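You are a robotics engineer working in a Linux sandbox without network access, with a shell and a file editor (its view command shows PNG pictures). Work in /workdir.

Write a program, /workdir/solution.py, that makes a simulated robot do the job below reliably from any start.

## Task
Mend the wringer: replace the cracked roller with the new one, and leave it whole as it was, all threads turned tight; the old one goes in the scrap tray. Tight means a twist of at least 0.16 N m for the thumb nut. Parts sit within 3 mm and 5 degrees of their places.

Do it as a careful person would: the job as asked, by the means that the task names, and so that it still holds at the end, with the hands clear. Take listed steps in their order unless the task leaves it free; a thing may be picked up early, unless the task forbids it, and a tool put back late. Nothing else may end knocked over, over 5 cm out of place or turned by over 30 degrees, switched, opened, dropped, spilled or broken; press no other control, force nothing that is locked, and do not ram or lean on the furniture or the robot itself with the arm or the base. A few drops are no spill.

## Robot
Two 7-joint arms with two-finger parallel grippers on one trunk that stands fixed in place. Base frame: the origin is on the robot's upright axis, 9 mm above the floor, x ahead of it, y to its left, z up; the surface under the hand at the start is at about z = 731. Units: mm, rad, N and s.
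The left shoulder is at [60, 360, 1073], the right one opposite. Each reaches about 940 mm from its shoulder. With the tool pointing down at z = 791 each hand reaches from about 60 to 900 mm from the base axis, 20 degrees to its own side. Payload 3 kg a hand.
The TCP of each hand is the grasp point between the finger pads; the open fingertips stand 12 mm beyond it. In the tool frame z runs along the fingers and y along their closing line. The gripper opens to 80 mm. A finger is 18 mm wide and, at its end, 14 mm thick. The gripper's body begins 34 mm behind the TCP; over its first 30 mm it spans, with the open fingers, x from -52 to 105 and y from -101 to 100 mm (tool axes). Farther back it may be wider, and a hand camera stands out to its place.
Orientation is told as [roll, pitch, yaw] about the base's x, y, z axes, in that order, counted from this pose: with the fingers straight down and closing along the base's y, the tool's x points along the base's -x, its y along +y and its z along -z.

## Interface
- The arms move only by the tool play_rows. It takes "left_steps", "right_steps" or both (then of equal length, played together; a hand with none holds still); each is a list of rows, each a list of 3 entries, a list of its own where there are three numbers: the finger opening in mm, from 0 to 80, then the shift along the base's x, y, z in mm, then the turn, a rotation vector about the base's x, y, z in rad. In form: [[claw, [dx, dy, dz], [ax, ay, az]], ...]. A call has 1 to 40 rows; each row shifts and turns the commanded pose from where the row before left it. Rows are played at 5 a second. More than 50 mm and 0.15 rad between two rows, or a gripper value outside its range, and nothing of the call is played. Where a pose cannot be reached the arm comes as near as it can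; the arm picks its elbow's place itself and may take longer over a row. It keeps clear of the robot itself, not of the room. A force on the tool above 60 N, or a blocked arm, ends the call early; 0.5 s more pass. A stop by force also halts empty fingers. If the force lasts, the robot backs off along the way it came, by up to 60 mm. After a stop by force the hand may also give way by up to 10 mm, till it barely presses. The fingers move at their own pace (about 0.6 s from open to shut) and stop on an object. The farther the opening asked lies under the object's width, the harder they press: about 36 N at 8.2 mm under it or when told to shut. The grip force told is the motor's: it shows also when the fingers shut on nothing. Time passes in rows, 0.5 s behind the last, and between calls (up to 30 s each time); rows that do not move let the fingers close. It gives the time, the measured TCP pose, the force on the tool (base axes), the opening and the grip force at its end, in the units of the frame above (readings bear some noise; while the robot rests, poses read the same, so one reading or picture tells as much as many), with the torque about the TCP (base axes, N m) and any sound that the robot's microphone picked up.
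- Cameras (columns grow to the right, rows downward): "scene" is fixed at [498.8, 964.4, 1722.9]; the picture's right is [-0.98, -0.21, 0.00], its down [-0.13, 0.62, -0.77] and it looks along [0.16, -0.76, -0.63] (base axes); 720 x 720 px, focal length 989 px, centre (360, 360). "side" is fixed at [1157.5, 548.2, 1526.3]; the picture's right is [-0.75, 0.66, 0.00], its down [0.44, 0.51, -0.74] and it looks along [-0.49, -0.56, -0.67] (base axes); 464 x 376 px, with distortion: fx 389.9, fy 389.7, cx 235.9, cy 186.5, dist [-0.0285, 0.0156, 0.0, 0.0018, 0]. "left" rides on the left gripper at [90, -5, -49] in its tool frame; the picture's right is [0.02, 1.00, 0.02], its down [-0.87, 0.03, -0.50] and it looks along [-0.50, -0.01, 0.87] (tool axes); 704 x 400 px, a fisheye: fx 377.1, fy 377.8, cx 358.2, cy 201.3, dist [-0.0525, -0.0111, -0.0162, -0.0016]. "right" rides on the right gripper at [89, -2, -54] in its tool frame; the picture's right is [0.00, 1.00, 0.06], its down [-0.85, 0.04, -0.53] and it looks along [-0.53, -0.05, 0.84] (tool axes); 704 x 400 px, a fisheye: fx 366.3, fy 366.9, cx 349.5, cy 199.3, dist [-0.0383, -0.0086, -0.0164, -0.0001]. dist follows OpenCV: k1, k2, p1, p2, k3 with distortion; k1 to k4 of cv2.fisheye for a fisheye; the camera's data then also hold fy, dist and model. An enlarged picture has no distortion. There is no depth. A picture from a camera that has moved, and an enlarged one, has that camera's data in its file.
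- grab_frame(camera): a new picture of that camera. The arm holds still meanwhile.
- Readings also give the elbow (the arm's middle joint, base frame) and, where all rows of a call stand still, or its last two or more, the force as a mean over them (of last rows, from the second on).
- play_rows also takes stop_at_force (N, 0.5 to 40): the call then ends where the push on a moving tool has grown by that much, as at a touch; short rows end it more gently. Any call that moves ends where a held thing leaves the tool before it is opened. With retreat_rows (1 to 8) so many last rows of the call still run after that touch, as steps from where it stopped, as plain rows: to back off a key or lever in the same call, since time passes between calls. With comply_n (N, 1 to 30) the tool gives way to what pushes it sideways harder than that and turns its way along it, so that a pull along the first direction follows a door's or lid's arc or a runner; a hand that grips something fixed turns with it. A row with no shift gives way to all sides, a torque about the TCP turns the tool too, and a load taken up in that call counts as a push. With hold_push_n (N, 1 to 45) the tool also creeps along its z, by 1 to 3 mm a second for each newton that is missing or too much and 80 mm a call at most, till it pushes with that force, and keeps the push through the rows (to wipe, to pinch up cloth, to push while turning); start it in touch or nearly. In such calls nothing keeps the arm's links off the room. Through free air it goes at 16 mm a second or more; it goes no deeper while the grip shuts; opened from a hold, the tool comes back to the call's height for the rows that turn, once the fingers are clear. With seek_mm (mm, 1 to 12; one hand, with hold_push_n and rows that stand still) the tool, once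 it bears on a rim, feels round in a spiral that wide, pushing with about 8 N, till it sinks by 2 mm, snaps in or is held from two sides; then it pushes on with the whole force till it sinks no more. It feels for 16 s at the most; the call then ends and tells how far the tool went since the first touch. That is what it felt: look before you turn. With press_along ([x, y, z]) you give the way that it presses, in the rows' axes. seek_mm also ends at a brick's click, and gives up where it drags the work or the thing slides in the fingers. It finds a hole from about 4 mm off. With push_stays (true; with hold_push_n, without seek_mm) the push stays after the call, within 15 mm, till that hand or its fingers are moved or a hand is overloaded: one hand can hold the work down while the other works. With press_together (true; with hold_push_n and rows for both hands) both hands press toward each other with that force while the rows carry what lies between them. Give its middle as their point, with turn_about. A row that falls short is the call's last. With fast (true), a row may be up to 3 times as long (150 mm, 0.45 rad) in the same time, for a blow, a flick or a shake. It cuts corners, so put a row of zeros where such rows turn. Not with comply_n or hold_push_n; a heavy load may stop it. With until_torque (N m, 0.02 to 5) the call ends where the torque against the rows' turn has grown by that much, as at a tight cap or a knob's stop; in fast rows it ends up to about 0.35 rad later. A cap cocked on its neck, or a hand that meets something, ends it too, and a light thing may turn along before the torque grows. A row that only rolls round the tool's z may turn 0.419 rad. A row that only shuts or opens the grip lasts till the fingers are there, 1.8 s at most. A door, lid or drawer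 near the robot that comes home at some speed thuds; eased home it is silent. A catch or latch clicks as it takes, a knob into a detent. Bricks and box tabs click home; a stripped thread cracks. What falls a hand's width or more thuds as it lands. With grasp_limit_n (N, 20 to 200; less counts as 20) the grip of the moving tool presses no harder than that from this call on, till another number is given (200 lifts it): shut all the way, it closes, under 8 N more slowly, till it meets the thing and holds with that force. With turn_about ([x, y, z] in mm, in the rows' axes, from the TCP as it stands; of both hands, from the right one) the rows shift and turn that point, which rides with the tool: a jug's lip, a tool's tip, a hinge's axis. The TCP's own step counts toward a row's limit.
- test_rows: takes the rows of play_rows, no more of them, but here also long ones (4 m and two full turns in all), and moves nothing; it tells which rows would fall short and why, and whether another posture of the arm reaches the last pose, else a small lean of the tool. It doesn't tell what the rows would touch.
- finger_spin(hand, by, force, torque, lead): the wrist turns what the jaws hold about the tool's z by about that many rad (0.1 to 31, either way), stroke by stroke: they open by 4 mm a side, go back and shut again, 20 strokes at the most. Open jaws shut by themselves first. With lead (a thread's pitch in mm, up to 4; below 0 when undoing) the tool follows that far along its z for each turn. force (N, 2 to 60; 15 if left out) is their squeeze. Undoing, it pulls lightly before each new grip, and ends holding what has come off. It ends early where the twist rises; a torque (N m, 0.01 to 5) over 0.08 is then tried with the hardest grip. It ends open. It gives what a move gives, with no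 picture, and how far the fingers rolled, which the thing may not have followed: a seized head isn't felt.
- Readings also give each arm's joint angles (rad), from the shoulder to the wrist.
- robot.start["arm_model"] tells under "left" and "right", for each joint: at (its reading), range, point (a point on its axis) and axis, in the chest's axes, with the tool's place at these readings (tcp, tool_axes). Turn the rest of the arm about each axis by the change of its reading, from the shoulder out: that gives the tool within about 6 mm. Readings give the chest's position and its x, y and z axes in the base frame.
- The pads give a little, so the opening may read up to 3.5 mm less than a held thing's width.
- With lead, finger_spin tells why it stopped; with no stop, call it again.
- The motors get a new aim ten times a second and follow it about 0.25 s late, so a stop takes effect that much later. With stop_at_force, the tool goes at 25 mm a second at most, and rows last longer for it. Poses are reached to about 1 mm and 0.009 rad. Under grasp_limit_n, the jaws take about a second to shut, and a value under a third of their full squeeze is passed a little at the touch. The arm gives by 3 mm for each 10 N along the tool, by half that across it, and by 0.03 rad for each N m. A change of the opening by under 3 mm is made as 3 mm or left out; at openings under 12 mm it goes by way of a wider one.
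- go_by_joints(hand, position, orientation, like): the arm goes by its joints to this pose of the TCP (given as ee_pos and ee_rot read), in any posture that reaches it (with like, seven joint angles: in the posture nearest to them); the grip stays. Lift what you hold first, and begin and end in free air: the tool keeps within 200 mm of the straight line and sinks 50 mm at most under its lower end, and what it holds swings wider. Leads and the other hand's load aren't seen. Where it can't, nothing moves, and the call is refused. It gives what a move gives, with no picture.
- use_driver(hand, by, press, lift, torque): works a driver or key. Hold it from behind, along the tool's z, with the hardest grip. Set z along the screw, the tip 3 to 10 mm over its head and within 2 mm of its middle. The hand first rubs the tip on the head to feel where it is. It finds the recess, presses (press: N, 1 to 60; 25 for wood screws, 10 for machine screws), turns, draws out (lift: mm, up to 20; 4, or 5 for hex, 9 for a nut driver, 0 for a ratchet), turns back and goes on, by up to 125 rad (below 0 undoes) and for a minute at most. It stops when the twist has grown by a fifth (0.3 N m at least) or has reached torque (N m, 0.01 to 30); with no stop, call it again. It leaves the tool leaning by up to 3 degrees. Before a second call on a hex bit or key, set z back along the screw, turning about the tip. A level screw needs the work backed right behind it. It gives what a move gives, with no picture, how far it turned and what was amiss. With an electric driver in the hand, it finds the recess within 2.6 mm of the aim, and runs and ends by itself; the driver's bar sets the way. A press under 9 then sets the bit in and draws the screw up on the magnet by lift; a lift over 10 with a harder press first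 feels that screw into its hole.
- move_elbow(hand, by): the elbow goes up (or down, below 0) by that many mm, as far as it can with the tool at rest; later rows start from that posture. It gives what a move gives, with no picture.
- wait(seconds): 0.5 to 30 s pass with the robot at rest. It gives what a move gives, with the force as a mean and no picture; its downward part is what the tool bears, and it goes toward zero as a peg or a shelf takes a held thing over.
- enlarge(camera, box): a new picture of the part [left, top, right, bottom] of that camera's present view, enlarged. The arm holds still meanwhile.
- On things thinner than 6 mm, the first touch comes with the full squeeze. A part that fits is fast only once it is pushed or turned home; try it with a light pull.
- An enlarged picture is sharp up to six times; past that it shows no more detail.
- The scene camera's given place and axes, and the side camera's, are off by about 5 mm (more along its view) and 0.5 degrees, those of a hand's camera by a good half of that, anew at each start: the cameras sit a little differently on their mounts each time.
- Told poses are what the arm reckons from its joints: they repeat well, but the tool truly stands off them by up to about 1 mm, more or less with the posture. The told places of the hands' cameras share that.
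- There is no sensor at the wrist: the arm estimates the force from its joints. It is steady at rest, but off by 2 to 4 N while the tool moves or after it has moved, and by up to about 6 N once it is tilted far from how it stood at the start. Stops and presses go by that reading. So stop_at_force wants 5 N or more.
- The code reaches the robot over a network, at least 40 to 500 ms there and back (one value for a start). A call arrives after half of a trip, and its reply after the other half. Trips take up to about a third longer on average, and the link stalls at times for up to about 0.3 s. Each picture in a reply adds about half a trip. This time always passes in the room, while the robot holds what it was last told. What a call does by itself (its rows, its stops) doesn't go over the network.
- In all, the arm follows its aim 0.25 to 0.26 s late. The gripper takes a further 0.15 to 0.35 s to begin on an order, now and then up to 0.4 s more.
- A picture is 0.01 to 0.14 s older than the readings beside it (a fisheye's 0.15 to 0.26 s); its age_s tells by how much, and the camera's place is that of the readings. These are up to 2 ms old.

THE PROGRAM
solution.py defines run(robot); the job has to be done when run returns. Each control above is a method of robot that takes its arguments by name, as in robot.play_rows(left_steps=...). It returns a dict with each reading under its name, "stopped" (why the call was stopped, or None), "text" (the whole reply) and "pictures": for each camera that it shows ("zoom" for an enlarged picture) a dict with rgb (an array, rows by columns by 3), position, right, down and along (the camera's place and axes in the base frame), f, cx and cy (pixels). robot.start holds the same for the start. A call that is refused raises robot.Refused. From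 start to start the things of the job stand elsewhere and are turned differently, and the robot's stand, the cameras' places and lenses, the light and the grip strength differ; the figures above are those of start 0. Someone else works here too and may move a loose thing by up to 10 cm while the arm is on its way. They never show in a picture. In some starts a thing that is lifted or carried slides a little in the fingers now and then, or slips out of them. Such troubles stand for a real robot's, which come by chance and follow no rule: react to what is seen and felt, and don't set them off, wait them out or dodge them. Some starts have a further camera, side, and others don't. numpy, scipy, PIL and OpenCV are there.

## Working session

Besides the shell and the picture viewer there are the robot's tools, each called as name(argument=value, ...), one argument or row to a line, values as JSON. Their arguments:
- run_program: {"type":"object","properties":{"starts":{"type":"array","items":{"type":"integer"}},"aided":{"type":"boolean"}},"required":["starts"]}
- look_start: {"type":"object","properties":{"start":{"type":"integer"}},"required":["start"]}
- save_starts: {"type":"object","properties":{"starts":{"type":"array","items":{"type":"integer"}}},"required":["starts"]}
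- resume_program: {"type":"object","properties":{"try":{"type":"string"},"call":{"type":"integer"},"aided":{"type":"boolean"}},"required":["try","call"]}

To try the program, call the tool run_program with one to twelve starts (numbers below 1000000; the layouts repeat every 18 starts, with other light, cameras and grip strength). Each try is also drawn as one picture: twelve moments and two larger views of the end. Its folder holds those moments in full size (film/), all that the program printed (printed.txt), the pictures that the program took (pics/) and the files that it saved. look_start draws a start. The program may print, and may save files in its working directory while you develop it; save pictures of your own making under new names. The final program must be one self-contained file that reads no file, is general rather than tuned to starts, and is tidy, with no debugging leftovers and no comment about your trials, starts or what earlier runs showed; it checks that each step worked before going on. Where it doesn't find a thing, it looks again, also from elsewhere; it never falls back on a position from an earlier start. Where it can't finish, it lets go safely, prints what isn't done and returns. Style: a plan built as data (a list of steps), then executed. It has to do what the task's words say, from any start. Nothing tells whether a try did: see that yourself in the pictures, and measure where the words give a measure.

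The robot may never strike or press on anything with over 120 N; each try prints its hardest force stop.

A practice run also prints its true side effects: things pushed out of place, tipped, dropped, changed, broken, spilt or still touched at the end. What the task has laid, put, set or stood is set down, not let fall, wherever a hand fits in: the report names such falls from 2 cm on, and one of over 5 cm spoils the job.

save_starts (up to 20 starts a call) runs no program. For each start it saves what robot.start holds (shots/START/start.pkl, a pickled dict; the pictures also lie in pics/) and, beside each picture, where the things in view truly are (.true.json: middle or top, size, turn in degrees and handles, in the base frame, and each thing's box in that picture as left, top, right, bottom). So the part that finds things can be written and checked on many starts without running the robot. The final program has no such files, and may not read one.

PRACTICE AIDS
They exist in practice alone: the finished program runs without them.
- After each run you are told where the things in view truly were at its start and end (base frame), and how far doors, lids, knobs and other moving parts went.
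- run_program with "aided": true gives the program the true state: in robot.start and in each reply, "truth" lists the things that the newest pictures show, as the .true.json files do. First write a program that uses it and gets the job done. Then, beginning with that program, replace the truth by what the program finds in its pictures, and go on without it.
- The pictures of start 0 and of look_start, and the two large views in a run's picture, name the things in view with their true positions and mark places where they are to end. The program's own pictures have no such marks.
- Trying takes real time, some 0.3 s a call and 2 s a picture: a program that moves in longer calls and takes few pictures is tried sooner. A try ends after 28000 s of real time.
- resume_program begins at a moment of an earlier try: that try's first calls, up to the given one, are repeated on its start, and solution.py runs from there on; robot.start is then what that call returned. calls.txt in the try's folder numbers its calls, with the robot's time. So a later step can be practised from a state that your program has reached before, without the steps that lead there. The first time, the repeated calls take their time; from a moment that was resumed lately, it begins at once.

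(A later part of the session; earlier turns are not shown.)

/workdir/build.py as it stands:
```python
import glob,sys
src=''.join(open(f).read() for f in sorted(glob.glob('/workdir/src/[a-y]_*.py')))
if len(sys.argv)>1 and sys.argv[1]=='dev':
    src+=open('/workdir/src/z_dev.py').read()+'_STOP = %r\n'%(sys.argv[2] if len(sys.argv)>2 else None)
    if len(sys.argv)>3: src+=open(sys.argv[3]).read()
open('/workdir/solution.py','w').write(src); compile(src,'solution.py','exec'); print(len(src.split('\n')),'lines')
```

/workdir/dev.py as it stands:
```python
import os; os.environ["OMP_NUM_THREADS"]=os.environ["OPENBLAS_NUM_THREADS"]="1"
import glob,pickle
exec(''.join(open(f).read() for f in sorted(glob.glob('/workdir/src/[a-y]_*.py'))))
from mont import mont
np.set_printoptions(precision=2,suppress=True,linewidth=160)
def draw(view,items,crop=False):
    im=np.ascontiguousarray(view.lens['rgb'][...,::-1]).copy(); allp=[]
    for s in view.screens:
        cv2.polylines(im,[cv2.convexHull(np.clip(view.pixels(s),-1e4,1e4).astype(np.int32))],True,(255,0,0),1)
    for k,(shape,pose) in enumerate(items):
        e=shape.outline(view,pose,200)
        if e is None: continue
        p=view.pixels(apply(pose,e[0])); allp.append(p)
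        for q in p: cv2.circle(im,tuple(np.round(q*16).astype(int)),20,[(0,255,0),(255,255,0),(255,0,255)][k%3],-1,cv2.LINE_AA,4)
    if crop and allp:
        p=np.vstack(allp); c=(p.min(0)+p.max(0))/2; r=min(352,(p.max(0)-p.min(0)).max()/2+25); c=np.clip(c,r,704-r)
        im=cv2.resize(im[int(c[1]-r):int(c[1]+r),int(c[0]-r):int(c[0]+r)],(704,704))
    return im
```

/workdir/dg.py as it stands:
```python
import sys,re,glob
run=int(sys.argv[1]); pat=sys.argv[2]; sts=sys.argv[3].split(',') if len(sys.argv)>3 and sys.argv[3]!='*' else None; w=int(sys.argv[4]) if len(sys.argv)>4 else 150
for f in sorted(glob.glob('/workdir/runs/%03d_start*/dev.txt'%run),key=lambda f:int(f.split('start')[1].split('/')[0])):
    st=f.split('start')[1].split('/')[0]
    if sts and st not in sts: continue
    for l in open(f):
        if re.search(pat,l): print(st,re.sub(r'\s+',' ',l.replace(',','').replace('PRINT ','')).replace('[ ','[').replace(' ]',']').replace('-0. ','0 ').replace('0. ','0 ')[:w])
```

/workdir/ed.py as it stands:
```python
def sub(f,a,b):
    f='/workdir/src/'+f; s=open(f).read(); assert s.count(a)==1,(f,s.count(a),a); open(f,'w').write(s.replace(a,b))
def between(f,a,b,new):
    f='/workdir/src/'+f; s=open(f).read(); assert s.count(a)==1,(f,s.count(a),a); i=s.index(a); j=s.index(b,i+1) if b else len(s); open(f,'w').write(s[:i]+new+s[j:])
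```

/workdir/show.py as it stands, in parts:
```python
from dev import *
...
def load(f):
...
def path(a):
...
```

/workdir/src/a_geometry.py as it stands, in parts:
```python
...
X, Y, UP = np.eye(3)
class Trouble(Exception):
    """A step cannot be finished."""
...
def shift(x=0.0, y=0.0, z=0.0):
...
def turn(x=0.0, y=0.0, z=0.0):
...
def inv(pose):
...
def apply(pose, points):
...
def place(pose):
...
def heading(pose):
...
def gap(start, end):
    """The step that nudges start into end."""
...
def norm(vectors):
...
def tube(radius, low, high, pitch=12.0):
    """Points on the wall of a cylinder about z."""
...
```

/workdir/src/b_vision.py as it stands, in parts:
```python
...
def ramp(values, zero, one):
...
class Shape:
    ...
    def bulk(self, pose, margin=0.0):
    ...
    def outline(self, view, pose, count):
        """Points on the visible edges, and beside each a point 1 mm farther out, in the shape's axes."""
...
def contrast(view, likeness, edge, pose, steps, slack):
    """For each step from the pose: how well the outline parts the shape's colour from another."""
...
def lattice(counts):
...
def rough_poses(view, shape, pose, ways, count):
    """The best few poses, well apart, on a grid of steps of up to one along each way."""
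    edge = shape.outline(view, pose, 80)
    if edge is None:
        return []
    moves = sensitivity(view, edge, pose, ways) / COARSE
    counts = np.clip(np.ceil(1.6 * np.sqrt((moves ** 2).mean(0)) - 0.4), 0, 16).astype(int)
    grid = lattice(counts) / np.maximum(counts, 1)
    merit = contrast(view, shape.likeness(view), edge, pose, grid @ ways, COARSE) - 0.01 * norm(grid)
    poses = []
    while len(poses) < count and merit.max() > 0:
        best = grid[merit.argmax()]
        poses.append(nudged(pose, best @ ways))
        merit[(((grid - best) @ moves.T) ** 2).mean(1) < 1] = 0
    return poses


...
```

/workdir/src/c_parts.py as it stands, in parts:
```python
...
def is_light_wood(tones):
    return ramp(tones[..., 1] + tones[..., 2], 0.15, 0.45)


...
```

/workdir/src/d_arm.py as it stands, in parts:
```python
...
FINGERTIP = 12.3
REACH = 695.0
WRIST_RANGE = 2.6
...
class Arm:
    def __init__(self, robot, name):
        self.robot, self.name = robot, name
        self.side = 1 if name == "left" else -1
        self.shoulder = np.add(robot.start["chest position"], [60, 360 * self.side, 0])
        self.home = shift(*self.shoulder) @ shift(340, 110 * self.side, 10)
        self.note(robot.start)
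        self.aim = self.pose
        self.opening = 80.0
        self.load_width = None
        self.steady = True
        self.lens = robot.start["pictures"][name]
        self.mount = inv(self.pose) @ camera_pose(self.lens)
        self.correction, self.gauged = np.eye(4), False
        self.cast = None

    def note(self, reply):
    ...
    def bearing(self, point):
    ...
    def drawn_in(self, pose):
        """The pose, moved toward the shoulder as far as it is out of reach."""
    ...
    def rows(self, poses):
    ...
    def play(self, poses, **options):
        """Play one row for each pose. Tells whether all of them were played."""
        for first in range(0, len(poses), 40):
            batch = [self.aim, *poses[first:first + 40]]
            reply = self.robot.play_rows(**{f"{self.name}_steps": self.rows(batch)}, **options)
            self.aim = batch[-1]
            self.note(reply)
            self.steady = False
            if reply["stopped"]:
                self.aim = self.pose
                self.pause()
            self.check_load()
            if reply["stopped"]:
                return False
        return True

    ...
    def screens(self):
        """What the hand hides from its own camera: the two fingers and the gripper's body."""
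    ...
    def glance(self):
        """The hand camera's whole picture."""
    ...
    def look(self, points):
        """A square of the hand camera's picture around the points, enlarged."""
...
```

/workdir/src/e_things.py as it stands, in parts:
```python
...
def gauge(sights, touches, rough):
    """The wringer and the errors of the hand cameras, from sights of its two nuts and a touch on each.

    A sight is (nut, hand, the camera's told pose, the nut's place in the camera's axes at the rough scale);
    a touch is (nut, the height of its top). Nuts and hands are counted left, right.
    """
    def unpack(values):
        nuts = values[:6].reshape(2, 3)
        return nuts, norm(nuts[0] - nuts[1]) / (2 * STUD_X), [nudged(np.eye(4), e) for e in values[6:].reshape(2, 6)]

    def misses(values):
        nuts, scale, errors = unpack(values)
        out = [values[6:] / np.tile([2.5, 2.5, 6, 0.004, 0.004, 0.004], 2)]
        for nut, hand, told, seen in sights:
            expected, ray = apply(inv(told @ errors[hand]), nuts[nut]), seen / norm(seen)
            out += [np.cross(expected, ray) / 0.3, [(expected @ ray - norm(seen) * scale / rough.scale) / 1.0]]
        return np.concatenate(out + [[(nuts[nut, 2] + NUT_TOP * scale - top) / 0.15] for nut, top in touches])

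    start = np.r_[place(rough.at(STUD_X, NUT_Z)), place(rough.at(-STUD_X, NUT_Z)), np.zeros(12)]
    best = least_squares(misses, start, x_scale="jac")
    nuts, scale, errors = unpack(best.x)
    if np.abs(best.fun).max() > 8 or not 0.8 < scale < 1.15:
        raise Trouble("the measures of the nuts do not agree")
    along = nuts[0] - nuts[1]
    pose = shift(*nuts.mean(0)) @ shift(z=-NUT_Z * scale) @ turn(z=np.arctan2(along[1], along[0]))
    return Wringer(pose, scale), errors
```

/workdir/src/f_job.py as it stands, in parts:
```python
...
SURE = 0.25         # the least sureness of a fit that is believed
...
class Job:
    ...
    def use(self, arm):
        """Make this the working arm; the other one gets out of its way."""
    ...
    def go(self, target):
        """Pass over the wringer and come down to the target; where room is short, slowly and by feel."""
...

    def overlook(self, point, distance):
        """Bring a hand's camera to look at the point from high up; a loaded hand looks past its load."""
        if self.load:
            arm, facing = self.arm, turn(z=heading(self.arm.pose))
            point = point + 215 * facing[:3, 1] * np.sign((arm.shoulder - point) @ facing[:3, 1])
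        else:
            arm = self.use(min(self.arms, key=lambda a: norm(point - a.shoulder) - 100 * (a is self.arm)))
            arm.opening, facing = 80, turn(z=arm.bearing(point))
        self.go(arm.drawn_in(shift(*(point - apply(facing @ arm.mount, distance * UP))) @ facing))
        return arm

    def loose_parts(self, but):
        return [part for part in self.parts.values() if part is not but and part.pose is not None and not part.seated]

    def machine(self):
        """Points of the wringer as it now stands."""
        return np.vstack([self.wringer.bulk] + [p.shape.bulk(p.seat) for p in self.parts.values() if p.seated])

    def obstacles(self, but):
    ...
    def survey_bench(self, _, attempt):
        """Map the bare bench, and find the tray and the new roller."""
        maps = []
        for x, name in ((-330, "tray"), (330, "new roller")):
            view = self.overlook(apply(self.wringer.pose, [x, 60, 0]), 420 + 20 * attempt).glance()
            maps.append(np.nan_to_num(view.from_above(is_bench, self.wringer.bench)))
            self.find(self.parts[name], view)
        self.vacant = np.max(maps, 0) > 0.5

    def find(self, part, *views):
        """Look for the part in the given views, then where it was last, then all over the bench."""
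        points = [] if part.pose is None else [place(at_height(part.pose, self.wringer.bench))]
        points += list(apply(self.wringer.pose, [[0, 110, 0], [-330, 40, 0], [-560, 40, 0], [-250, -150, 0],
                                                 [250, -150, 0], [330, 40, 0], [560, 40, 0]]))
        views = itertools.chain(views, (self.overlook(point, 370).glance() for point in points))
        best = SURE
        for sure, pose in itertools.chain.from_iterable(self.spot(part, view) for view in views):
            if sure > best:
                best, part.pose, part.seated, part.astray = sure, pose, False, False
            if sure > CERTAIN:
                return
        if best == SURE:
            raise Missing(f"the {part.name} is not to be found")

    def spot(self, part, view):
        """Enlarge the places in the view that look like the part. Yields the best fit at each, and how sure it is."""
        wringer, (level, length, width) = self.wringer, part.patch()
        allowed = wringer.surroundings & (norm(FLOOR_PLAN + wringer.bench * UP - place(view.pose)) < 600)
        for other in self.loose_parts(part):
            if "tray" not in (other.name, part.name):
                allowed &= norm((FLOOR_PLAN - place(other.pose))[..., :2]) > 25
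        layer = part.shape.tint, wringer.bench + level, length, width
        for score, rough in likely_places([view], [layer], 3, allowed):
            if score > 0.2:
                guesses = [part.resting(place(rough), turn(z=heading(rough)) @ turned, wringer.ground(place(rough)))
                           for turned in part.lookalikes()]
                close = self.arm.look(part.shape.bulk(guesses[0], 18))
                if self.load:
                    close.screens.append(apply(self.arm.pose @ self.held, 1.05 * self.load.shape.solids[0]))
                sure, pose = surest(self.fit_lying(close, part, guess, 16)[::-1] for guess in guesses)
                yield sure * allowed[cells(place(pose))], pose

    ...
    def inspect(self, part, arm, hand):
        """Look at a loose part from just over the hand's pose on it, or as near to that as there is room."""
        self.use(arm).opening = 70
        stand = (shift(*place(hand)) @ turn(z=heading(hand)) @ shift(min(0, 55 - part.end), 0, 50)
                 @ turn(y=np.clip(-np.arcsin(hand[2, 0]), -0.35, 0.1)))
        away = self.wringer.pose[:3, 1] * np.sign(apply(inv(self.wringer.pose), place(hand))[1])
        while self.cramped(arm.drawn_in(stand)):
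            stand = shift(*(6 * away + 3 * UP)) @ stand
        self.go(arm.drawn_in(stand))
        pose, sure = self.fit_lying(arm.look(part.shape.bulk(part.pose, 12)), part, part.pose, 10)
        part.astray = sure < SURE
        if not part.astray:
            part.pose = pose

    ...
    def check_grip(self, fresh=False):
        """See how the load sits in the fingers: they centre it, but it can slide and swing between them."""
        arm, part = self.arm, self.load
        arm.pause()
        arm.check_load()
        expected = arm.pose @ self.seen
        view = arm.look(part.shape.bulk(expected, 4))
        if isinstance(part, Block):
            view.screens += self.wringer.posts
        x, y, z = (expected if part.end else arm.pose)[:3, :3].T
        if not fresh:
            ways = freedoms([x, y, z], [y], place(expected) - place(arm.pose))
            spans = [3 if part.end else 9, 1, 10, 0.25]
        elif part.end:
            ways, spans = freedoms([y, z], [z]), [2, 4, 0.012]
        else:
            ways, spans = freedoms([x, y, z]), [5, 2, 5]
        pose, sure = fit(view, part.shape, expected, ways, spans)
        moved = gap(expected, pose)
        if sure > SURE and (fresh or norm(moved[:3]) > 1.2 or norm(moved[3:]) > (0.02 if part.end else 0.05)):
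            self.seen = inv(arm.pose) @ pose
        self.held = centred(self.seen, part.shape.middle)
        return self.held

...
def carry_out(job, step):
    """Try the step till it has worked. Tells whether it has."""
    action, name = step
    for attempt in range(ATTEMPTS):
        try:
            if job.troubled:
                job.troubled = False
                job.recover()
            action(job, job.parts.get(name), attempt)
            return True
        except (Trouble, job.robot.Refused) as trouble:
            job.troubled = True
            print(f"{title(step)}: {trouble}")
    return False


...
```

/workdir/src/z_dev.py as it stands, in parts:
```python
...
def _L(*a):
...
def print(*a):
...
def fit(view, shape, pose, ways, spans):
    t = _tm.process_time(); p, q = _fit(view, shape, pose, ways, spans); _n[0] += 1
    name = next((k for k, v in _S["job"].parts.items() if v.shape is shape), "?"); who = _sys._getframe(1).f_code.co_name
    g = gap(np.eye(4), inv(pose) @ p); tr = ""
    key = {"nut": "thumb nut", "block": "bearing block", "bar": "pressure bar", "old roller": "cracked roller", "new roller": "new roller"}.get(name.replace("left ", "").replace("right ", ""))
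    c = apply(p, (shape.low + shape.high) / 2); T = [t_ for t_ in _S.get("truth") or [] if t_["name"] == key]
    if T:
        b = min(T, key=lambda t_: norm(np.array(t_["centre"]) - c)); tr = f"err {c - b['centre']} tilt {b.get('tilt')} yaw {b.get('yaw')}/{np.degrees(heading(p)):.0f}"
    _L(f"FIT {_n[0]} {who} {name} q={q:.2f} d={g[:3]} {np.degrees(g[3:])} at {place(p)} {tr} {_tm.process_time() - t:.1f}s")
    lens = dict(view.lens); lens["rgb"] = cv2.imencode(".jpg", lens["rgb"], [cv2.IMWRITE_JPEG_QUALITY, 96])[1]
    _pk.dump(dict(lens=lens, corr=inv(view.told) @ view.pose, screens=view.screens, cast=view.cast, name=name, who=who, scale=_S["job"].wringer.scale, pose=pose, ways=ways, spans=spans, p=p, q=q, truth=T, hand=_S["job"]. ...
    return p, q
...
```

```bash
cd /workdir && python show.py 3 500 17:112:24,26,28 17:107:24,26,28
```

```text
(no output)
```

View /workdir/v/a.jpg

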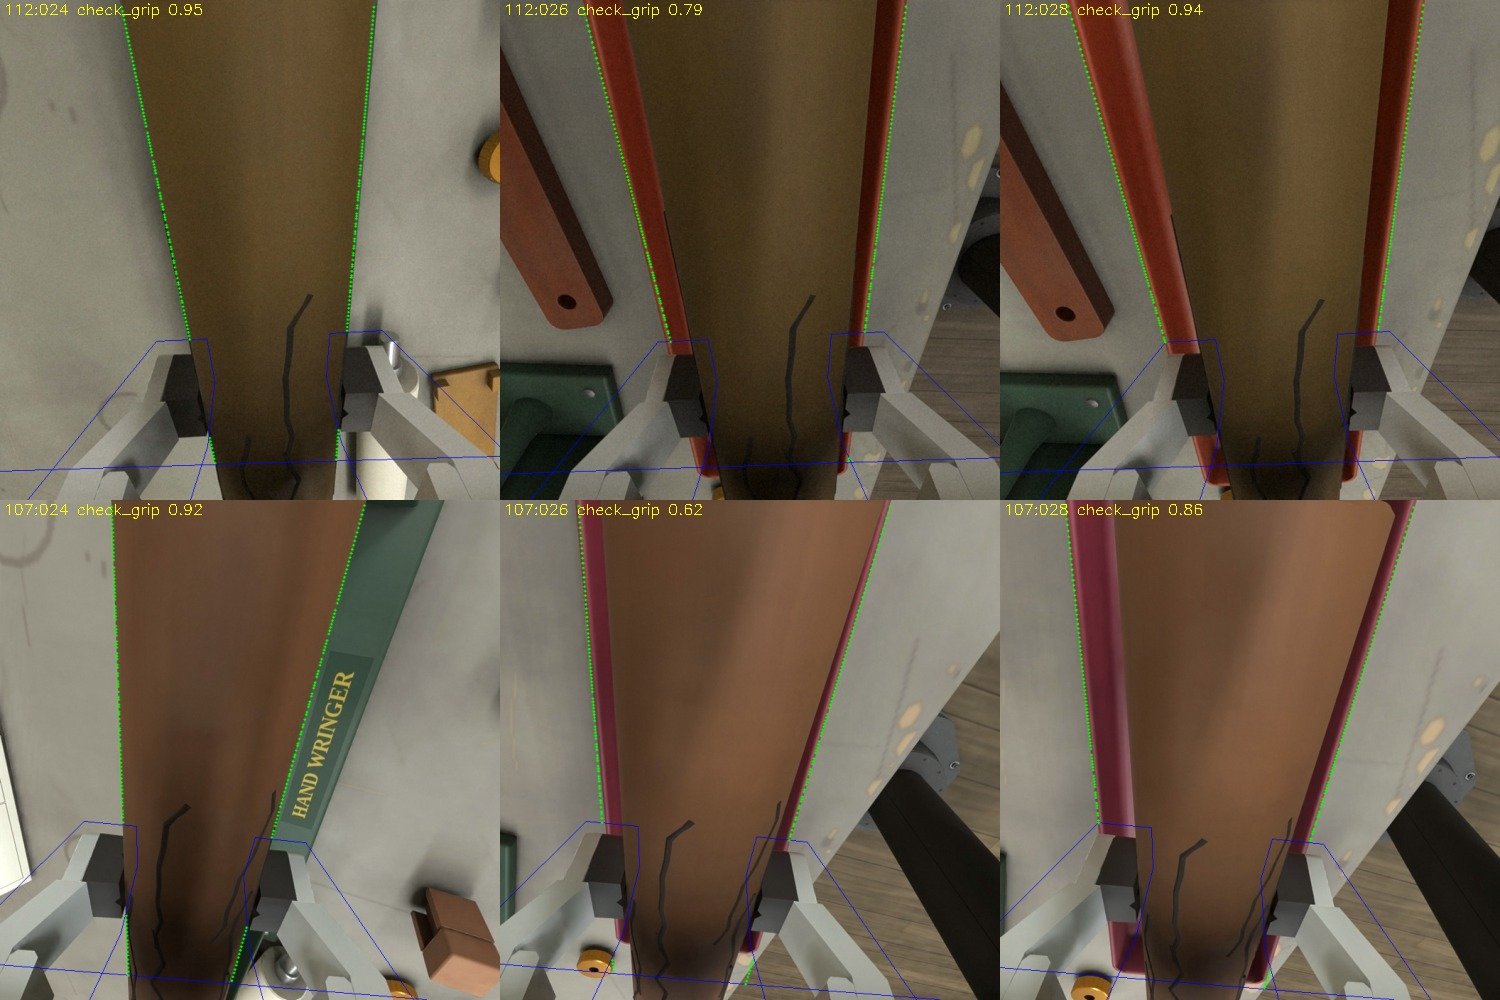

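```bash
cd /workdir && python dg.py 17 SET_DOWN | awk '{v=$NF; if (v>1.2||v<-1.2) printf "%s %s %s %s; ", $1,$3,$4,$5}'; echo; python dg.py 17 'fit_lying new roller' | awk '$1!=111{printf "%s:%s %s; ",$1,$3,$7}'; echo; python dg.py 17 'fit_lying tray' | awk '{printf "%s:%s %s; ",$1,$3,$6}' | cut -c1-900; python show.py 3 500 17:103:29 17:111:29 17:112:25
```

```text
105 right nut -1.7; 105 bar -1.5 ; 105 right block -1.4; 105 left block -1.9; 105 old roller 3.9; 106 left nut -1.3; 107 old roller 20.4; 107 old roller 22.5; 107 old roller 23.7; 107 old roller 26.0; 107 old roller 28.5; 109 right nut -1.3; 112 old roller 10.5; 112 old roller 15.0; 112 old roller 17.0; 112 old roller 16.7; 112 old roller 17.2; 112 old roller 16.8; 
101:12 q=0.58; 101:13 q=0.37; 101:28 q=0.40; 101:29 q=0.51; 102:12 q=0.41; 102:13 q=0.55; 102:28 q=0.41; 102:29 q=0.48; 103:12 q=0.28; 103:13 q=0.47; 103:28 q=0.27; 103:29 q=0.23; 104:12 q=0.30; 104:13 q=0.42; 104:28 q=0.38; 104:29 q=0.38; 105:12 q=0.32; 105:13 q=0.34; 105:14 q=0.03; 105:15 q=0.02; 105:16 q=0.13; 105:17 q=0.10; 105:18 q=0.36; 105:19 q=0.44; 105:34 q=0.39; 105:35 q=0.40; 106:12 q=0.52; 106:13 q=0.49; 106:28 q=0.38; 106:29 q=0.47; 107:12 q=0.35; 107:13 q=0.48; 108:12 q=0.56; 108:13 q=0.57; 108:28 q=0.42; 108:29 q=0.44; 109:12 q=0.52; 109:13 q=0.52; 109:28 q=0.37; 109:29 q=0.50; 110:12 q=0.42; 110:13 q=0.44; 110:28 q=0.20; 110:29 q=0.27; 112:12 q=0.44; 112:13 q=0.45; 
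101:11 q=0.91; 101:25 q=0.77; 101:27 q=0.91; 102:11 q=0.91; 102:25 q=0.80; 102:27 q=0.91; 103:11 q=0.95; 103:25 q=0.81; 103:27 q=0.93; 104:11 q=0.90; 104:25 q=0.57; 104:27 q=0.90; 105:11 q=0.91; 105:31 q=0.78; 105:33 q=0.91; 106:11 q=0.91; 106:25 q=0.91; 106:27 q=0.91; 107:11 q=0.89; 107:25 q=0.62; 107:27 q=0.50; 107:29 q=0.67; 107:31 q=0.48; 107:33 q=0.47; 108:11 q=0.91; 108:25 q=0.87; 108:27 q=0.90; 109:11 q=0.90; 109:25 q=0.48; 109:27 q=0.91; 110:11 q=0.91; 110:25 q=0.92; 110:27 q=0.91; 111:11 q=0.90; 111:25 q=0.72; 111:27 q=0.90; 112:11 q=0.91; 112:25 q=0.52; 112:27 q=0.69; 112:29 q=0.54; 112:31 q=0.80; 112:33 q=0.84; 112:35 q=0.86; 
```

View /workdir/v/a.jpg

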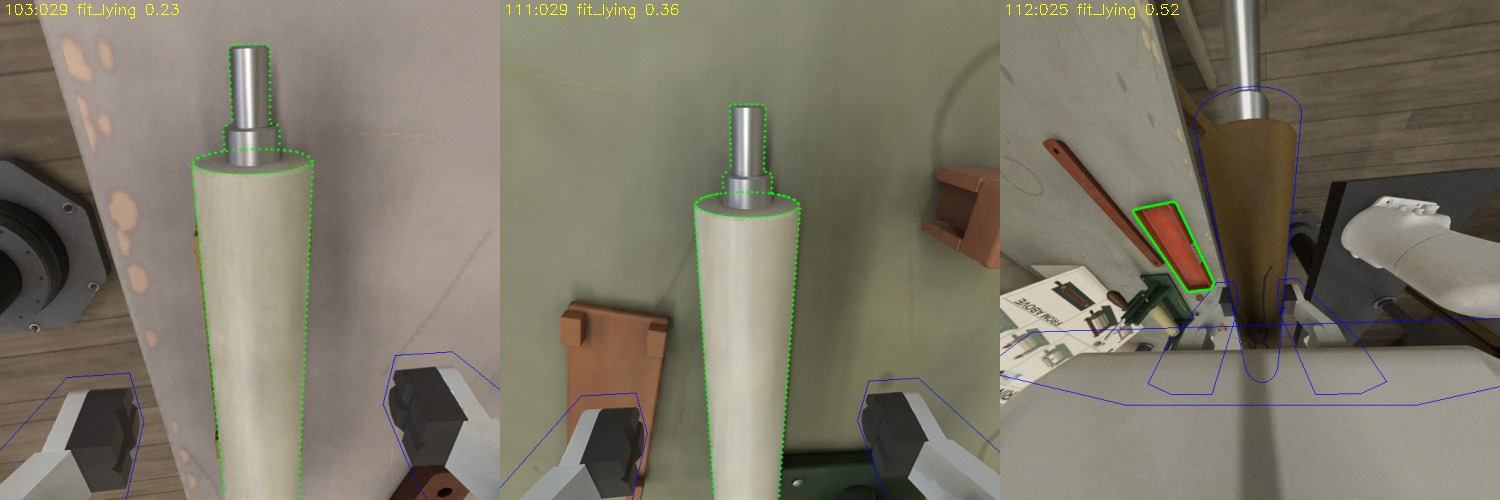

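```bash
cd /workdir && cat > t16.py <<'E'
from show import *
V={'now':is_white,
 'a':lambda t:ramp(t[...,0],-0.2,0.2)*ramp(norm(t[...,1:]),0.55,0.3),
 'b':lambda t:ramp(t[...,0]+0.7*np.maximum(t[...,2],0),-0.1,0.25)*ramp(norm(t[...,1:]),0.55,0.3)}
R={k:([],[]) for k in V}
for f in sorted(glob.glob('runs/01[257]_start*/fit*.pkl')):
    d=pickle.load(open(f,'rb'))
    if d['name']!='new roller' or d['who']!='fit_lying' or len(d['ways'])!=5: continue
    if '017' in f: true='111' not in f and d['q']>.2 or f.endswith('111/fit029.pkl')
    elif d['truth']: true=norm(place(d['p'])-d['truth'][0]['centre'])<3.5; 
    else: true=False
    if not true and (d['q']<.08 or place(d['p'])[0]>930 or d['truth'] and norm(place(d['p'])-d['truth'][0]['centre'])<20): continue
    d=load(f); v=d['view']; fine=max(.3,1.6*norm(place(d['pose'])-place(v.pose))/v.lens['f']); e=d['shape'].outline(v,d['p'],120)
    c={k:contrast(v,0.2+0.8*t(v.tones),e,d['p'],np.zeros((1,6)),2*fine)[0] for k,t in V.items()}
    for k in V: R[k][true].append(d['q']*np.sqrt(c[k]/c['now']))
for k in V: print(k,'true',np.sort(R[k][1])[:8],np.median(R[k][1]).round(2),'false',np.sort(R[k][0])[-6:])
for a in ('17:107:26','17:112:26','17:105:32'):
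    d=load(path(a)[0]); t=d['view'].tones; print(a,t[200,352],[t[100,c].round(1) for c in (125,135)])
E
python t16.py
```

```text
Traceback (most recent call last):
  File "/workdir/t16.py", line 15, in <module>
    for k in V: R[k][true].append(d['q']*np.sqrt(c[k]/c['now']))
                ~~~~^^^^^^
TypeError: tuple indices must be integers or slices, not numpy.bool
```

```bash
cd /workdir && sed -i 's/R\[k\]\[true\]/R[k][int(true)]/' t16.py && python t16.py
```

```text
now true [0.23 0.26 0.27 0.31 0.32 0.34 0.34 0.34] 0.45 false [0.15 0.16 0.17 0.18 0.19 0.44]
a true [0.28 0.29 0.34 0.35 0.36 0.36 0.38 0.38] 0.51 false [0.16 0.16 0.18 0.2  0.21 0.47]
b true [0.27 0.28 0.32 0.33 0.34 0.35 0.36 0.38] 0.5 false [0.16 0.16 0.18 0.19 0.22 0.46]
17:107:26 [0.03 0.51 0.11] [array([-0.3,  1.4, -0.5], dtype=float32), array([-0.4,  1.6, -0.5], dtype=float32)]
17:112:26 [-0.17  0.35  0.49] [array([ 0.2,  0. , -0. ], dtype=float32), array([ 0.2,  0. , -0. ], dtype=float32)]
17:105:32 [-0.11  0.18  0.26] [array([-0.2,  1.3, -0.1], dtype=float32), array([-0.2,  1.2, -0.1], dtype=float32)]
```

```bash
cd /workdir && python - <<'E'
from ed import *
sub('c_parts.py','return ramp(tones[..., 1] + tones[..., 2], 0.15, 0.45)','return ramp(tones[..., 1] + tones[..., 2], 0.15, 0.45) * ramp(tones[..., 1] - tones[..., 2], 1.0, 0.7)')
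E
cat > t17.py <<'E'
from show import *
for st,ns in((107,(24,26,28,30,32,34)),(112,(24,26,28)),(105,(30,32))):
    D=[load(f) for f in path('17:%d:%s'%(st,','.join(map(str,ns))))]; seen=inv(D[0]['hand'])@D[0]['p']
    for n,d in zip(ns[1:],D[1:]):
        e=d['hand']@seen; p,q=fit(d['view'],d['shape'],e,d['ways'],d['spans']); print(st,n,'%.2f'%q,gap(np.eye(4),inv(e)@p))
E
python t17.py; python dg.py 17 '^ c' 107 | tail -42 | awk '{printf "%s %s z%s w%s | ",$2,$6,$9,$20}'
```

```text
107 26 0.67 [-0.78 -0.06  0.23 -0.    0.06  0.  ]
107 28 0.87 [ 1.28 -0.01 -0.1  -0.    0.07 -0.  ]
107 30 0.59 [ 1.19  0.1  -4.09 -0.    0.03 -0.  ]
107 32 0.55 [ 1.06  0.06 -7.96 -0.    0.02  0.  ]
107 34 0.73 [ 2.53 -0.33 -9.72  0.   -0.    0.  ]
112 26 0.94 [-0.02  0.18  0.49 -0.   -0.    0.  ]
112 28 0.89 [ 0.17  0.47  0.88 -0.    0.01  0.  ]
105 32 0.87 [ 1.16  0.14  0.82  0.   -0.01  0.  ]
c183 jaws z897.3] w25.5 | c185 feel z934.5] w25.5 | c186 move z816.5] w25.5 | c189 move z791.9] w25.5 | c190 feel z782.9] w25.5 | c192 jaws z782.9] w40.5 | c193 move z827.3] w40.5 | c194 move z1083.5] w40.5 | c195 move z898.9] w70.5 | c196 move z902.8] w53.5 | c197 feel z848.0] w53.5 | c198 jaws z848.3] w37.0 | c200 feel z894.6] w37.0 | c201 move z990.1] w36.8 | c205 move z824.8] w36.8 | c208 move z788.1] w36.8 | c209 feel z770.3] w36.8 | c211 feel z809.7] w36.8 | c212 move z989.7] w36.8 | c216 move z813.3] w36.8 | c219 move z783.4] w36.8 | c220 feel z767.8] w37.0 | c222 feel z808.2] w37.0 | c223 move z990.4] w36.5 | c227 move z808.4] w36.2 | c230 move z781.8] w36.2 | c231 feel z766.9] w36.2 | c233 feel z807.2] w36.2 | c234 move z990.4] w36.2 | c238 move z807.4] w36.2 | c241 move z781.7] w36.2 | c242 feel z769.2] w36.2 | c244 feel z808.8] w36.2 | c245 move z990.1] w36.0 | c249 move z806.7] w36.0 |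 c252 move z781.7] w36.0 | c253 feel z771.9] w36.0 | c255 feel z810.7] w36.0 | c256 move z988.7] w0.0 | c258 jaws z988.8] w14.0 | c259 feel z1028.1] w14.0 | c260 move z1082.9] w14.0 | 
```

```bash
cd /workdir && python - <<'E'
from ed import *
between('f_job.py','    def overlook(self','    def loose_parts','''    def overlook(self, point, distance):
        """A view of the point from high up. A loaded hand stays right over it, and leans to see past its load."""
        if self.load:
            arm, over = self.arm, shift(*point) @ shift(z=0.7 * distance) @ turn(z=heading(self.arm.pose))
            self.go(arm.drawn_in(min((over @ turn(x=roll) for roll in (-0.72, 0.72)), key=arm.stretch)))
        else:
            arm = self.use(min(self.arms, key=lambda a: norm(point - a.shoulder) - 100 * (a is self.arm)))
            ahead, aside, down = apply(arm.mount, distance * UP)
            back = min(ahead, norm((point - arm.shoulder)[:2]) - NEAREST)
            arm.opening = 80
            self.go(arm.drawn_in(shift(*point) @ turn(z=arm.bearing(point)) @ shift(-back, -aside, -down)))
        view = arm.glance()
        if self.load:
            body = tube(self.load.foot + 1, -self.load.end, self.load.end)
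            view.screens.append(apply(arm.pose @ self.held @ turn(y=np.pi / 2), body))
        return view

''')
sub('d_arm.py','REACH = 695.0','NEAREST, REACH = 340.0, 695.0')
sub('d_arm.py','shift(340, 110 * self.side, 10)','shift(NEAREST, 110 * self.side, 10)')
sub('f_job.py','420 + 20 * attempt).glance()','420 + 20 * attempt)')
sub('f_job.py','self.overlook(point, 370).glance() for','self.overlook(point, 370) for')
sub('f_job.py','''                close = self.arm.look(part.shape.bulk(guesses[0], 18))
                if self.load:
                    close.screens.append(apply(self.arm.pose @ self.held, 1.05 * self.load.shape.solids[0]))
''','''                close = view if self.load else self.arm.look(part.shape.bulk(guesses[0], 18))
''')
sub('f_job.py','''        part.astray = sure < SURE
''','''        part.astray = sure < (SURE if norm(place(pose) - place(part.pose)) > 4 else SURE / 2)
''')
sub('f_job.py','''        if sure > SURE and (fresh or norm(moved[:3]) > 1.2 or norm(moved[3:]) > (0.02 if part.end else 0.05)):''','''        slid = moved[2] < 4 and (norm(moved[:3]) > 1.2 or norm(moved[3:]) > (0.02 if part.end else 0.05))
        if sure > SURE and (fresh or slid):''')
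sub('b_vision.py','''    grid = lattice(counts) / np.maximum(counts, 1)''','''    while np.prod(2 * counts + 1) > 20000:
        counts[counts.argmax()] -= 1
    grid = lattice(counts) / np.maximum(counts, 1)''')
sub('f_job.py','except (Trouble, job.robot.Refused) as trouble:','except (Trouble, job.robot.Refused, ValueError, cv2.error) as trouble:')
sub('e_things.py','''    if np.abs(best.fun).max() > 8 or not 0.8 < scale < 1.15:
        raise Trouble("the measures of the nuts do not agree")
    along = nuts[0] - nuts[1]
''','''    along = nuts[0] - nuts[1]
    if np.abs(best.fun).max() > 8 or abs(along[2]) > 3 or not 0.8 < scale < 1.15:
        raise Trouble("the measures of the nuts do not agree")
''')
E
grep -n "def glance" -A5 src/d_arm.py; python dg.py 17 'PRINT|SLIDE_IN' 101,102,104,105,106,108,109,110 100 | awk '/SLIDE_IN/{z=$(NF-3); if (z+0>1.2) print; next}{print}'
```

```text
191:    def glance(self):
192-        """The hand camera's whole picture."""
193-        self.pause()
194-        return View(self.robot.grab_frame(camera=self.name)["pictures"][self.name], self.correction, self.screens())
195-
196-    def look(self, points):
101 The wringer is mended. 
102 The wringer is mended. 
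104 SLIDE_IN left block [0.33 -0.45 1.41 0 0 0.01] 
104 The wringer is mended. 
105 install bar: it slipped out of the fingers 
105 The wringer is mended. 
106 The wringer is mended. 
108 SLIDE_IN left block [0.02 0.09 2.07 0 0 0.] 
108 The wringer is mended. 
109 SLIDE_IN new roller [-0.54 0.01 21.41 0 -0.01 0.] 
109 The wringer is mended. 
110 The wringer is mended. 
```

```bash
cd /workdir && cat > stress.py <<'E'
_rng = np.random.default_rng(); _D = {"left": None, "n": {}}
_take = Job.take
def _take2(self, part, pose):
    _take(self, part, pose); kind = part.name.split()[-1]
    p = {"nut": .6, "block": .4, "bar": .4, "roller": .12}[kind] * (_D["n"].get(part.name, 0) < 2)
    _D["left"] = int(_rng.integers(4, 26)) if _rng.random() < p else None
Job.take = _take2
_play = Arm.play
def _play2(self, poses, **o):
    if self.load_width and _D["left"] is not None:
        if _D["left"] < len(poses):
            n = _D["left"]; _D["left"] = None; name = _S["job"].load.name; _D["n"][name] = _D["n"].get(name, 0) + 1
            batch = [self.aim] + (list(poses) + [poses[-1]] * 3)[:n + 3]; rows = self.rows(batch)
            for r in rows[n:]: r[0] = self.load_width + 6
            self.note(self.robot.play_rows(**{f"{self.name}_steps": rows})); self.aim = batch[-1]
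            _L("DROP", name, place(inv(_S["job"].wringer.pose) @ self.pose))
            return _play(self, [self.aim] * 3)
        _D["left"] -= len(poses)
    return _play(self, poses, **o)
Arm.play = _play2
_find = Job.find
def _find2(self, part, *v):
    try: _find(self, part, *v)
    finally:
        if part.name != "tray" and part.pose is not None:
            key = {"nut": "thumb nut", "block": "bearing block", "bar": "pressure bar", "old roller": "cracked roller", "new roller": "new roller"}[part.name.replace("left ", "").replace("right ", "")]
            _L("FOUND", part.name, not part.astray, apply(inv(self.wringer.pose) @ part.pose, part.shape.middle).round(), "up %.1f" % part.pose[2, 2], "truth", *[(apply(inv(self.wringer.pose), t["centre"]).round().tolist(), t.get("tilt")) for t in _S.get("truth") or [] if t["name"] == key])
Job.find = _find2
E
python build.py dev none stress.py
```

```text
1655 lines
```

run_program(
  starts=[0,2,6,7,10,12,13,17],
  aided=true,
)

```text
start 0: the program ran to its end; ended at 1709 s after 904 calls; force stops 0; side effects: wringer new on the floor; picture: runs/018_start0/film.png
truly, at the start (base frame, mm): new roller middle [792.0, 205.0, 749.0], turned -101.0 degrees; bearing block middle [792.0, -29.0, 867.0], turned -96.0 degrees; bearing block middle [769.0, -252.0, 867.0], turned -96.0 degrees; pressure bar middle [780.0, -141.0, 897.0], turned -96.0 degrees; thumb nut middle [795.0, 1.0, 910.0], turned -96.0 degrees; thumb nut middle [765.0, -282.0, 910.0], turned -96.0 degrees; cracked roller middle [780.0, -141.0, 839.0], turned -96.0 degrees; scrap tray top [601.0, -423.0, 735.0], turned -106.0 degrees; scrap tray middle [601.0, -423.0, 745.0], turned -106.0 degrees; wringer crank middle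 [779.0, -158.0, 805.0], turned to -0.0 degrees (shut 0.0, open 360.0)
truly, at the end (base frame, mm): new roller middle [-7.0, 736.0, 10.0], turned 17.0 degrees; bearing block middle [685.0, -64.0, 754.0], turned 174.0 degrees; bearing block middle [755.0, -425.0, 754.0], turned -96.0 degrees; pressure bar middle [615.0, -55.0, 738.0], turned -96.0 degrees; thumb nut middle [692.0, 18.0, 737.0], turned 118.0 degrees; thumb nut middle [655.0, -216.0, 737.0], turned -27.0 degrees; cracked roller middle [601.0, -425.0, 753.0], turned -106.0 degrees; scrap tray top [601.0, -423.0, 735.0], turned -106.0 degrees; scrap tray middle [601.0, -423.0, 745.0], turned -106.0 degrees
truly, parts that move: wringer crank turns from 0 (shut) to 360 (open) degrees: -0 at the start, -0 to 0.6 on the way, 0.6 at the end
remove right nut: it slipped out of the fingers
remove right nut: it slipped out of the fingers
scrap old roller: it slipped out of the fingers
install new roller: it slipped out of the fingers
install new roller: the new roller is not to be found
install new roller: the fingers did not close on the new roller
install new roller: the right hand cannot reach [746.   8. 988.]
install new roller: the right hand cannot reach [746.   8. 988.]
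install new roller: the right hand cannot reach [746.   8. 988.]
Not done: install new roller, install left block, install right block, install bar, run do

start 2: the program ran to its end; ended at 559 s after 319 calls; force stops 0; side effects: none; picture: runs/018_start2/film.png
truly, at the start (base frame, mm): new roller middle [662.0, 266.0, 749.0], turned -59.0 degrees; bearing block middle [787.0, 26.0, 865.0], turned -91.0 degrees; bearing block middle [783.0, -197.0, 865.0], turned -91.0 degrees; pressure bar middle [785.0, -85.0, 894.0], turned -91.0 degrees; thumb nut middle [788.0, 56.0, 908.0], turned -91.0 degrees; thumb nut middle [782.0, -226.0, 908.0], turned -91.0 degrees; cracked roller middle [785.0, -85.0, 837.0], turned -91.0 degrees; scrap tray top [636.0, -361.0, 734.0], turned -99.0 degrees; scrap tray middle [636.0, -361.0, 744.0], turned -99.0 degrees
truly, at the end (base frame, mm): new roller middle [662.0, 266.0, 749.0], turned -59.0 degrees; bearing block middle [787.0, 26.0, 865.0], turned -91.0 degrees; bearing block middle [783.0, -197.0, 865.0], turned -91.0 degrees; pressure bar middle [784.0, -85.0, 894.0], turned -91.0 degrees; thumb nut middle [664.0, 55.0, 736.0], turned -28.0 degrees; thumb nut middle [-2.0, -196.0, 59.0], turned 63.0 degrees; cracked roller middle [785.0, -85.0, 837.0], turned -91.0 degrees; scrap tray top [635.0, -362.0, 734.0], turned -99.0 degrees; scrap tray middle [635.0, -362.0, 744.0], turned -99.0 degrees
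truly, parts that move: wringer crank turns from 0 (shut) to 360 (open) degrees: -0 at the start, -0 to -0 on the way, -0 at the end
remove right nut: it slipped out of the fingers
remove right nut: the right nut is not to be found
remove right nut: the right nut is not between the fingers
remove right nut: the right nut is not to be found
remove right nut: the right nut is not between the fingers
remove right nut: the right nut is not to be found
Not done: remove right nut, remove bar, remove right block, remove left block, scrap old r

start 6: the program ran to its end; ended at 914 s after 555 calls; force stops 0; side effects: wringer nut1 on the floor; picture: runs/018_start6/film.png
truly, at the start (base frame, mm): new roller middle [620.0, 297.0, 765.0], turned -100.0 degrees; bearing block middle [784.0, 83.0, 876.0], turned -95.0 degrees; bearing block middle [765.0, -138.0, 876.0], turned -95.0 degrees; pressure bar middle [774.0, -28.0, 905.0], turned -95.0 degrees; thumb nut middle [786.0, 113.0, 918.0], turned -95.0 degrees; thumb nut middle [762.0, -168.0, 918.0], turned -95.0 degrees; cracked roller middle [774.0, -28.0, 848.0], turned -95.0 degrees; scrap tray top [582.0, -293.0, 744.0], turned -98.0 degrees; roller cradle middle [620.0, 297.0, 747.0], turned -100.0 degrees; scrap tray middle [582.0, -293.0, 755.0], turned -98.0 degrees
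truly, at the end (base frame, mm): 
truly, parts that move: wringer crank turns from 0 (shut) to 360 (open) degrees: -0 at the start, -0 to -0 on the way, -0 at the end
remove left nut: it slipped out of the fingers
remove left nut: it slipped out of the fingers
remove left nut: the left hand met something on its way down
remove left nut: the left hand met something on its way down
remove left nut: it slipped out of the fingers
install right block: it slipped out of the fingers
install bar: it slipped out of the fingers
install bar: it slipped out of the fingers
run down right nut: it slipped out of the fingers
run down right nut: it slipped out of the fingers
run down right nut: the right nut is not to be found
run down right nut: the right nut is not between the fingers
run down right nut: the right nut is not to be found
run down right nut: the right nut is not between the fingers
Not done: run down right nut, run down left nut, tighten left nut, tighten right nut

start 7: the program ran to its end; ended at 1245 s after 601 calls; force stops 4, the hardest at 80 N; side effects: none; picture: runs/018_start7/film.png
truly, at the start (base frame, mm): new roller middle [634.0, 213.0, 757.0], turned -118.0 degrees; bearing block middle [767.0, 132.0, 876.0], turned -86.0 degrees; bearing block middle [783.0, -105.0, 876.0], turned -86.0 degrees; pressure bar middle [775.0, 13.0, 907.0], turned -86.0 degrees; thumb nut middle [765.0, 164.0, 921.0], turned -86.0 degrees; thumb nut middle [786.0, -137.0, 921.0], turned -86.0 degrees; cracked roller middle [775.0, 13.0, 846.0], turned -86.0 degrees; scrap tray top [650.0, -269.0, 736.0], turned -99.0 degrees
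truly, at the end (base frame, mm): new roller middle [775.0, 14.0, 846.0], turned -86.0 degrees; bearing block middle [767.0, 132.0, 876.0], turned -86.0 degrees; bearing block middle [783.0, -105.0, 876.0], turned 95.0 degrees; pressure bar middle [774.0, 14.0, 907.0], turned -86.0 degrees; thumb nut middle [873.0, 134.0, 738.0], turned 31.0 degrees; thumb nut middle [786.0, -137.0, 921.0], turned -180.0 degrees; cracked roller middle [650.0, -270.0, 756.0], turned -98.0 degrees; scrap tray top [650.0, -269.0, 736.0], turned -99.0 degrees
truly, parts that move: wringer crank turns from 0 (shut) to 360 (open) degrees: -0 at the start, -0 to -0 on the way, -0 at the end
remove left nut: it slipped out of the fingers
remove right nut: it slipped out of the fingers
remove right nut: it slipped out of the fingers
remove right block: it slipped out of the fingers
remove right block: it slipped out of the fingers
install bar: it slipped out of the fingers
install bar: it slipped out of the fingers
run down left nut: it slipped out of the fingers
run down left nut: the left nut is not between the fingers
run down left nut: the left hand was stopped on its way
run down left nut: the left hand was stopped on its way
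run down left nut: the left hand was stopped on its way
run down left nut: the left hand was stopped on its way
Not done: run down left nut, tighten left nut, tighten right nut

start 10: the program ran to its end; ended at 1102 s after 618 calls; force stops 0; side effects: none; picture: runs/018_start10/film.png
truly, at the start (base frame, mm): new roller middle [623.0, 312.0, 752.0], turned -87.0 degrees; bearing block middle [763.0, 165.0, 871.0], turned -83.0 degrees; bearing block middle [790.0, -60.0, 871.0], turned -83.0 degrees; pressure bar middle [776.0, 52.0, 901.0], turned -83.0 degrees; thumb nut middle [760.0, 195.0, 915.0], turned -83.0 degrees; thumb nut middle [793.0, -90.0, 915.0], turned -83.0 degrees; cracked roller middle [776.0, 52.0, 843.0], turned -83.0 degrees; scrap tray top [656.0, -242.0, 738.0], turned -88.0 degrees; scrap tray middle [656.0, -242.0, 748.0], turned -88.0 degrees; roller cradle middle [581.0, 285.0, 740.0], turned -87.0 degrees
truly, at the end (base frame, mm): 
truly, parts that move: wringer crank turns from 0 (shut) to 360 (open) degrees: -0 at the start, -0 to -0 on the way, -0 at the end
remove left nut: it slipped out of the fingers
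remove left nut: nothing bears the left nut
remove left nut: it slipped out of the fingers
remove right nut: it slipped out of the fingers
remove left block: it slipped out of the fingers
remove left block: it slipped out of the fingers
install right block: it slipped out of the fingers
install right block: it slipped out of the fingers
install bar: it slipped out of the fingers
install bar: the left hand cannot reach [776.  52. 957.]
install bar: the left hand cannot reach [776.  53. 958.]
install bar: it slipped out of the fingers
install bar: the left hand cannot reach [776.  52. 954.]
install bar: the left hand cannot reach [776.  52. 953.]
Not done: install bar, run down right nut, run down left nut, tighten left nut, tighten ri

start 12: the program ran to its end; ended at 1003 s after 474 calls; force stops 0; side effects: none; picture: runs/018_start12/film.png
truly, at the start (base frame, mm): new roller middle [734.0, 388.0, 761.0], turned -109.0 degrees; bearing block middle [777.0, 130.0, 876.0], turned -84.0 degrees; bearing block middle [802.0, -96.0, 876.0], turned -84.0 degrees; pressure bar middle [789.0, 17.0, 906.0], turned -84.0 degrees; thumb nut middle [773.0, 160.0, 920.0], turned -84.0 degrees; thumb nut middle [805.0, -126.0, 920.0], turned -84.0 degrees; cracked roller middle [789.0, 17.0, 848.0], turned -84.0 degrees; scrap tray top [677.0, -268.0, 742.0], turned -91.0 degrees; scrap tray middle [677.0, -268.0, 753.0], turned -91.0 degrees; wringer crank middle [791.0, -1.0, 813.0], turned to -0.0 degrees (shut 0.0, open 360.0)
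truly, at the end (base frame, mm): new roller middle [695.0, 21.0, 786.0], turned -126.0 degrees; bearing block middle [775.0, 256.0, 761.0], turned -84.0 degrees; bearing block middle [805.0, -275.0, 761.0], turned -84.0 degrees; pressure bar middle [594.0, 178.0, 745.0], turned -102.0 degrees; thumb nut middle [655.0, 134.0, 744.0], turned -156.0 degrees; thumb nut middle [608.0, 83.0, 744.0], turned 67.0 degrees; cracked roller middle [679.0, -272.0, 761.0], turned -91.0 degrees; scrap tray top [677.0, -268.0, 742.0], turned -91.0 degrees
truly, parts that move: wringer crank turns from 0 (shut) to 360 (open) degrees: -0 at the start, -0 to 0.2 on the way, 0.2 at the end
remove left nut: it slipped out of the fingers
remove bar: it slipped out of the fingers
remove bar: nothing bears the bar
install new roller: it slipped out of the fingers
install new roller: the fingers did not close on the new roller
install new roller: the new roller is not to be found
install new roller: the fingers did not close on the new roller
install new roller: the new roller is not to be found
install new roller: the fingers did not close on the new roller
Not done: install new roller, install left block, install right block, install bar, run do

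start 13: the program ran to its end; ended at 1158 s after 591 calls; force stops 0; side effects: none; picture: runs/018_start13/film.png
truly, at the start (base frame, mm): new roller middle [304.0, 559.0, 768.0], turned -54.0 degrees; bearing block middle [563.0, 557.0, 878.0], turned -49.0 degrees; bearing block middle [708.0, 389.0, 878.0], turned -49.0 degrees; pressure bar middle [635.0, 473.0, 907.0], turned -49.0 degrees; thumb nut middle [544.0, 580.0, 921.0], turned -49.0 degrees; thumb nut middle [727.0, 366.0, 921.0], turned -49.0 degrees; cracked roller middle [635.0, 473.0, 850.0], turned -49.0 degrees; scrap tray top [707.0, 176.0, 747.0], turned -49.0 degrees; scrap tray middle [707.0, 176.0, 757.0], turned -49.0 degrees; roller cradle middle [304.0, 559.0, 750.0], turned -54.0 degrees
truly, at the end (base frame, mm): new roller middle [634.0, 473.0, 850.0], turned -49.0 degrees; bearing block middle [563.0, 558.0, 878.0], turned -49.0 degrees; bearing block middle [708.0, 389.0, 878.0], turned -49.0 degrees; pressure bar middle [635.0, 473.0, 907.0], turned -50.0 degrees; thumb nut middle [544.0, 580.0, 921.0], turned -66.0 degrees; thumb nut middle [727.0, 366.0, 921.0], turned -123.0 degrees; cracked roller middle [710.0, 181.0, 766.0], turned -49.0 degrees; scrap tray top [707.0, 176.0, 747.0], turned -49.0 degrees; roller cradle middle [304.0, 559.0, 750.0], turned -54.0 degrees; wringer crank middle [646.0, 460.0, 817.0], turned to -0.0 degrees (shut 0.0, open 360.0)
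truly, parts that move: wringer crank turns from 0 (shut) to 360 (open) degrees: -0 at the start, -0 to -0 on the way, -0 at the end
remove left nut: it slipped out of the fingers
remove left nut: it slipped out of the fingers
remove right nut: it slipped out of the fingers
remove right nut: it slipped out of the fingers
remove bar: something is under the bar
remove right block: it slipped out of the fingers
remove right block: it slipped out of the fingers
install left block: it slipped out of the fingers
The wringer is mended.

start 17: the program ran to its end; ended at 1680 s after 1178 calls; force stops 0; side effects: none; picture: runs/018_start17/film.png
truly, at the start (base frame, mm): new roller middle [711.0, 298.0, 761.0], turned -95.0 degrees; bearing block middle [770.0, 141.0, 874.0], turned -85.0 degrees; bearing block middle [790.0, -85.0, 874.0], turned -85.0 degrees; pressure bar middle [780.0, 28.0, 904.0], turned -85.0 degrees; thumb nut middle [767.0, 171.0, 917.0], turned -85.0 degrees; thumb nut middle [793.0, -115.0, 917.0], turned -85.0 degrees; cracked roller middle [780.0, 28.0, 846.0], turned -85.0 degrees; scrap tray top [661.0, -263.0, 741.0], turned -72.0 degrees; roller cradle middle [711.0, 298.0, 743.0], turned -95.0 degrees
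truly, at the end (base frame, mm): new roller middle [711.0, 298.0, 761.0], turned -95.0 degrees; bearing block middle [770.0, 141.0, 874.0], turned -85.0 degrees; bearing block middle [790.0, -85.0, 874.0], turned -85.0 degrees; pressure bar middle [779.0, 28.0, 904.0], turned -85.0 degrees; thumb nut middle [637.0, 114.0, 743.0], turned 58.0 degrees; thumb nut middle [681.0, -121.0, 743.0], turned 80.0 degrees; cracked roller middle [780.0, 28.0, 846.0], turned -85.0 degrees; scrap tray top [661.0, -263.0, 741.0], turned -72.0 degrees
truly, parts that move: wringer crank turns from 0 (shut) to 360 (open) degrees: -0 at the start, -0 to -0 on the way, -0 at the end
remove left nut: it slipped out of the fingers
remove left nut: it slipped out of the fingers
remove right nut: it slipped out of the fingers
remove right nut: the right nut cannot be picked up
remove right nut: the right nut cannot be picked up
remove right nut: the right nut cannot be picked up
remove right nut: the right nut cannot be picked up
remove right nut: the right nut cannot be picked up
Not done: remove right nut, remove bar, remove right block, remove left block, scrap old r
```

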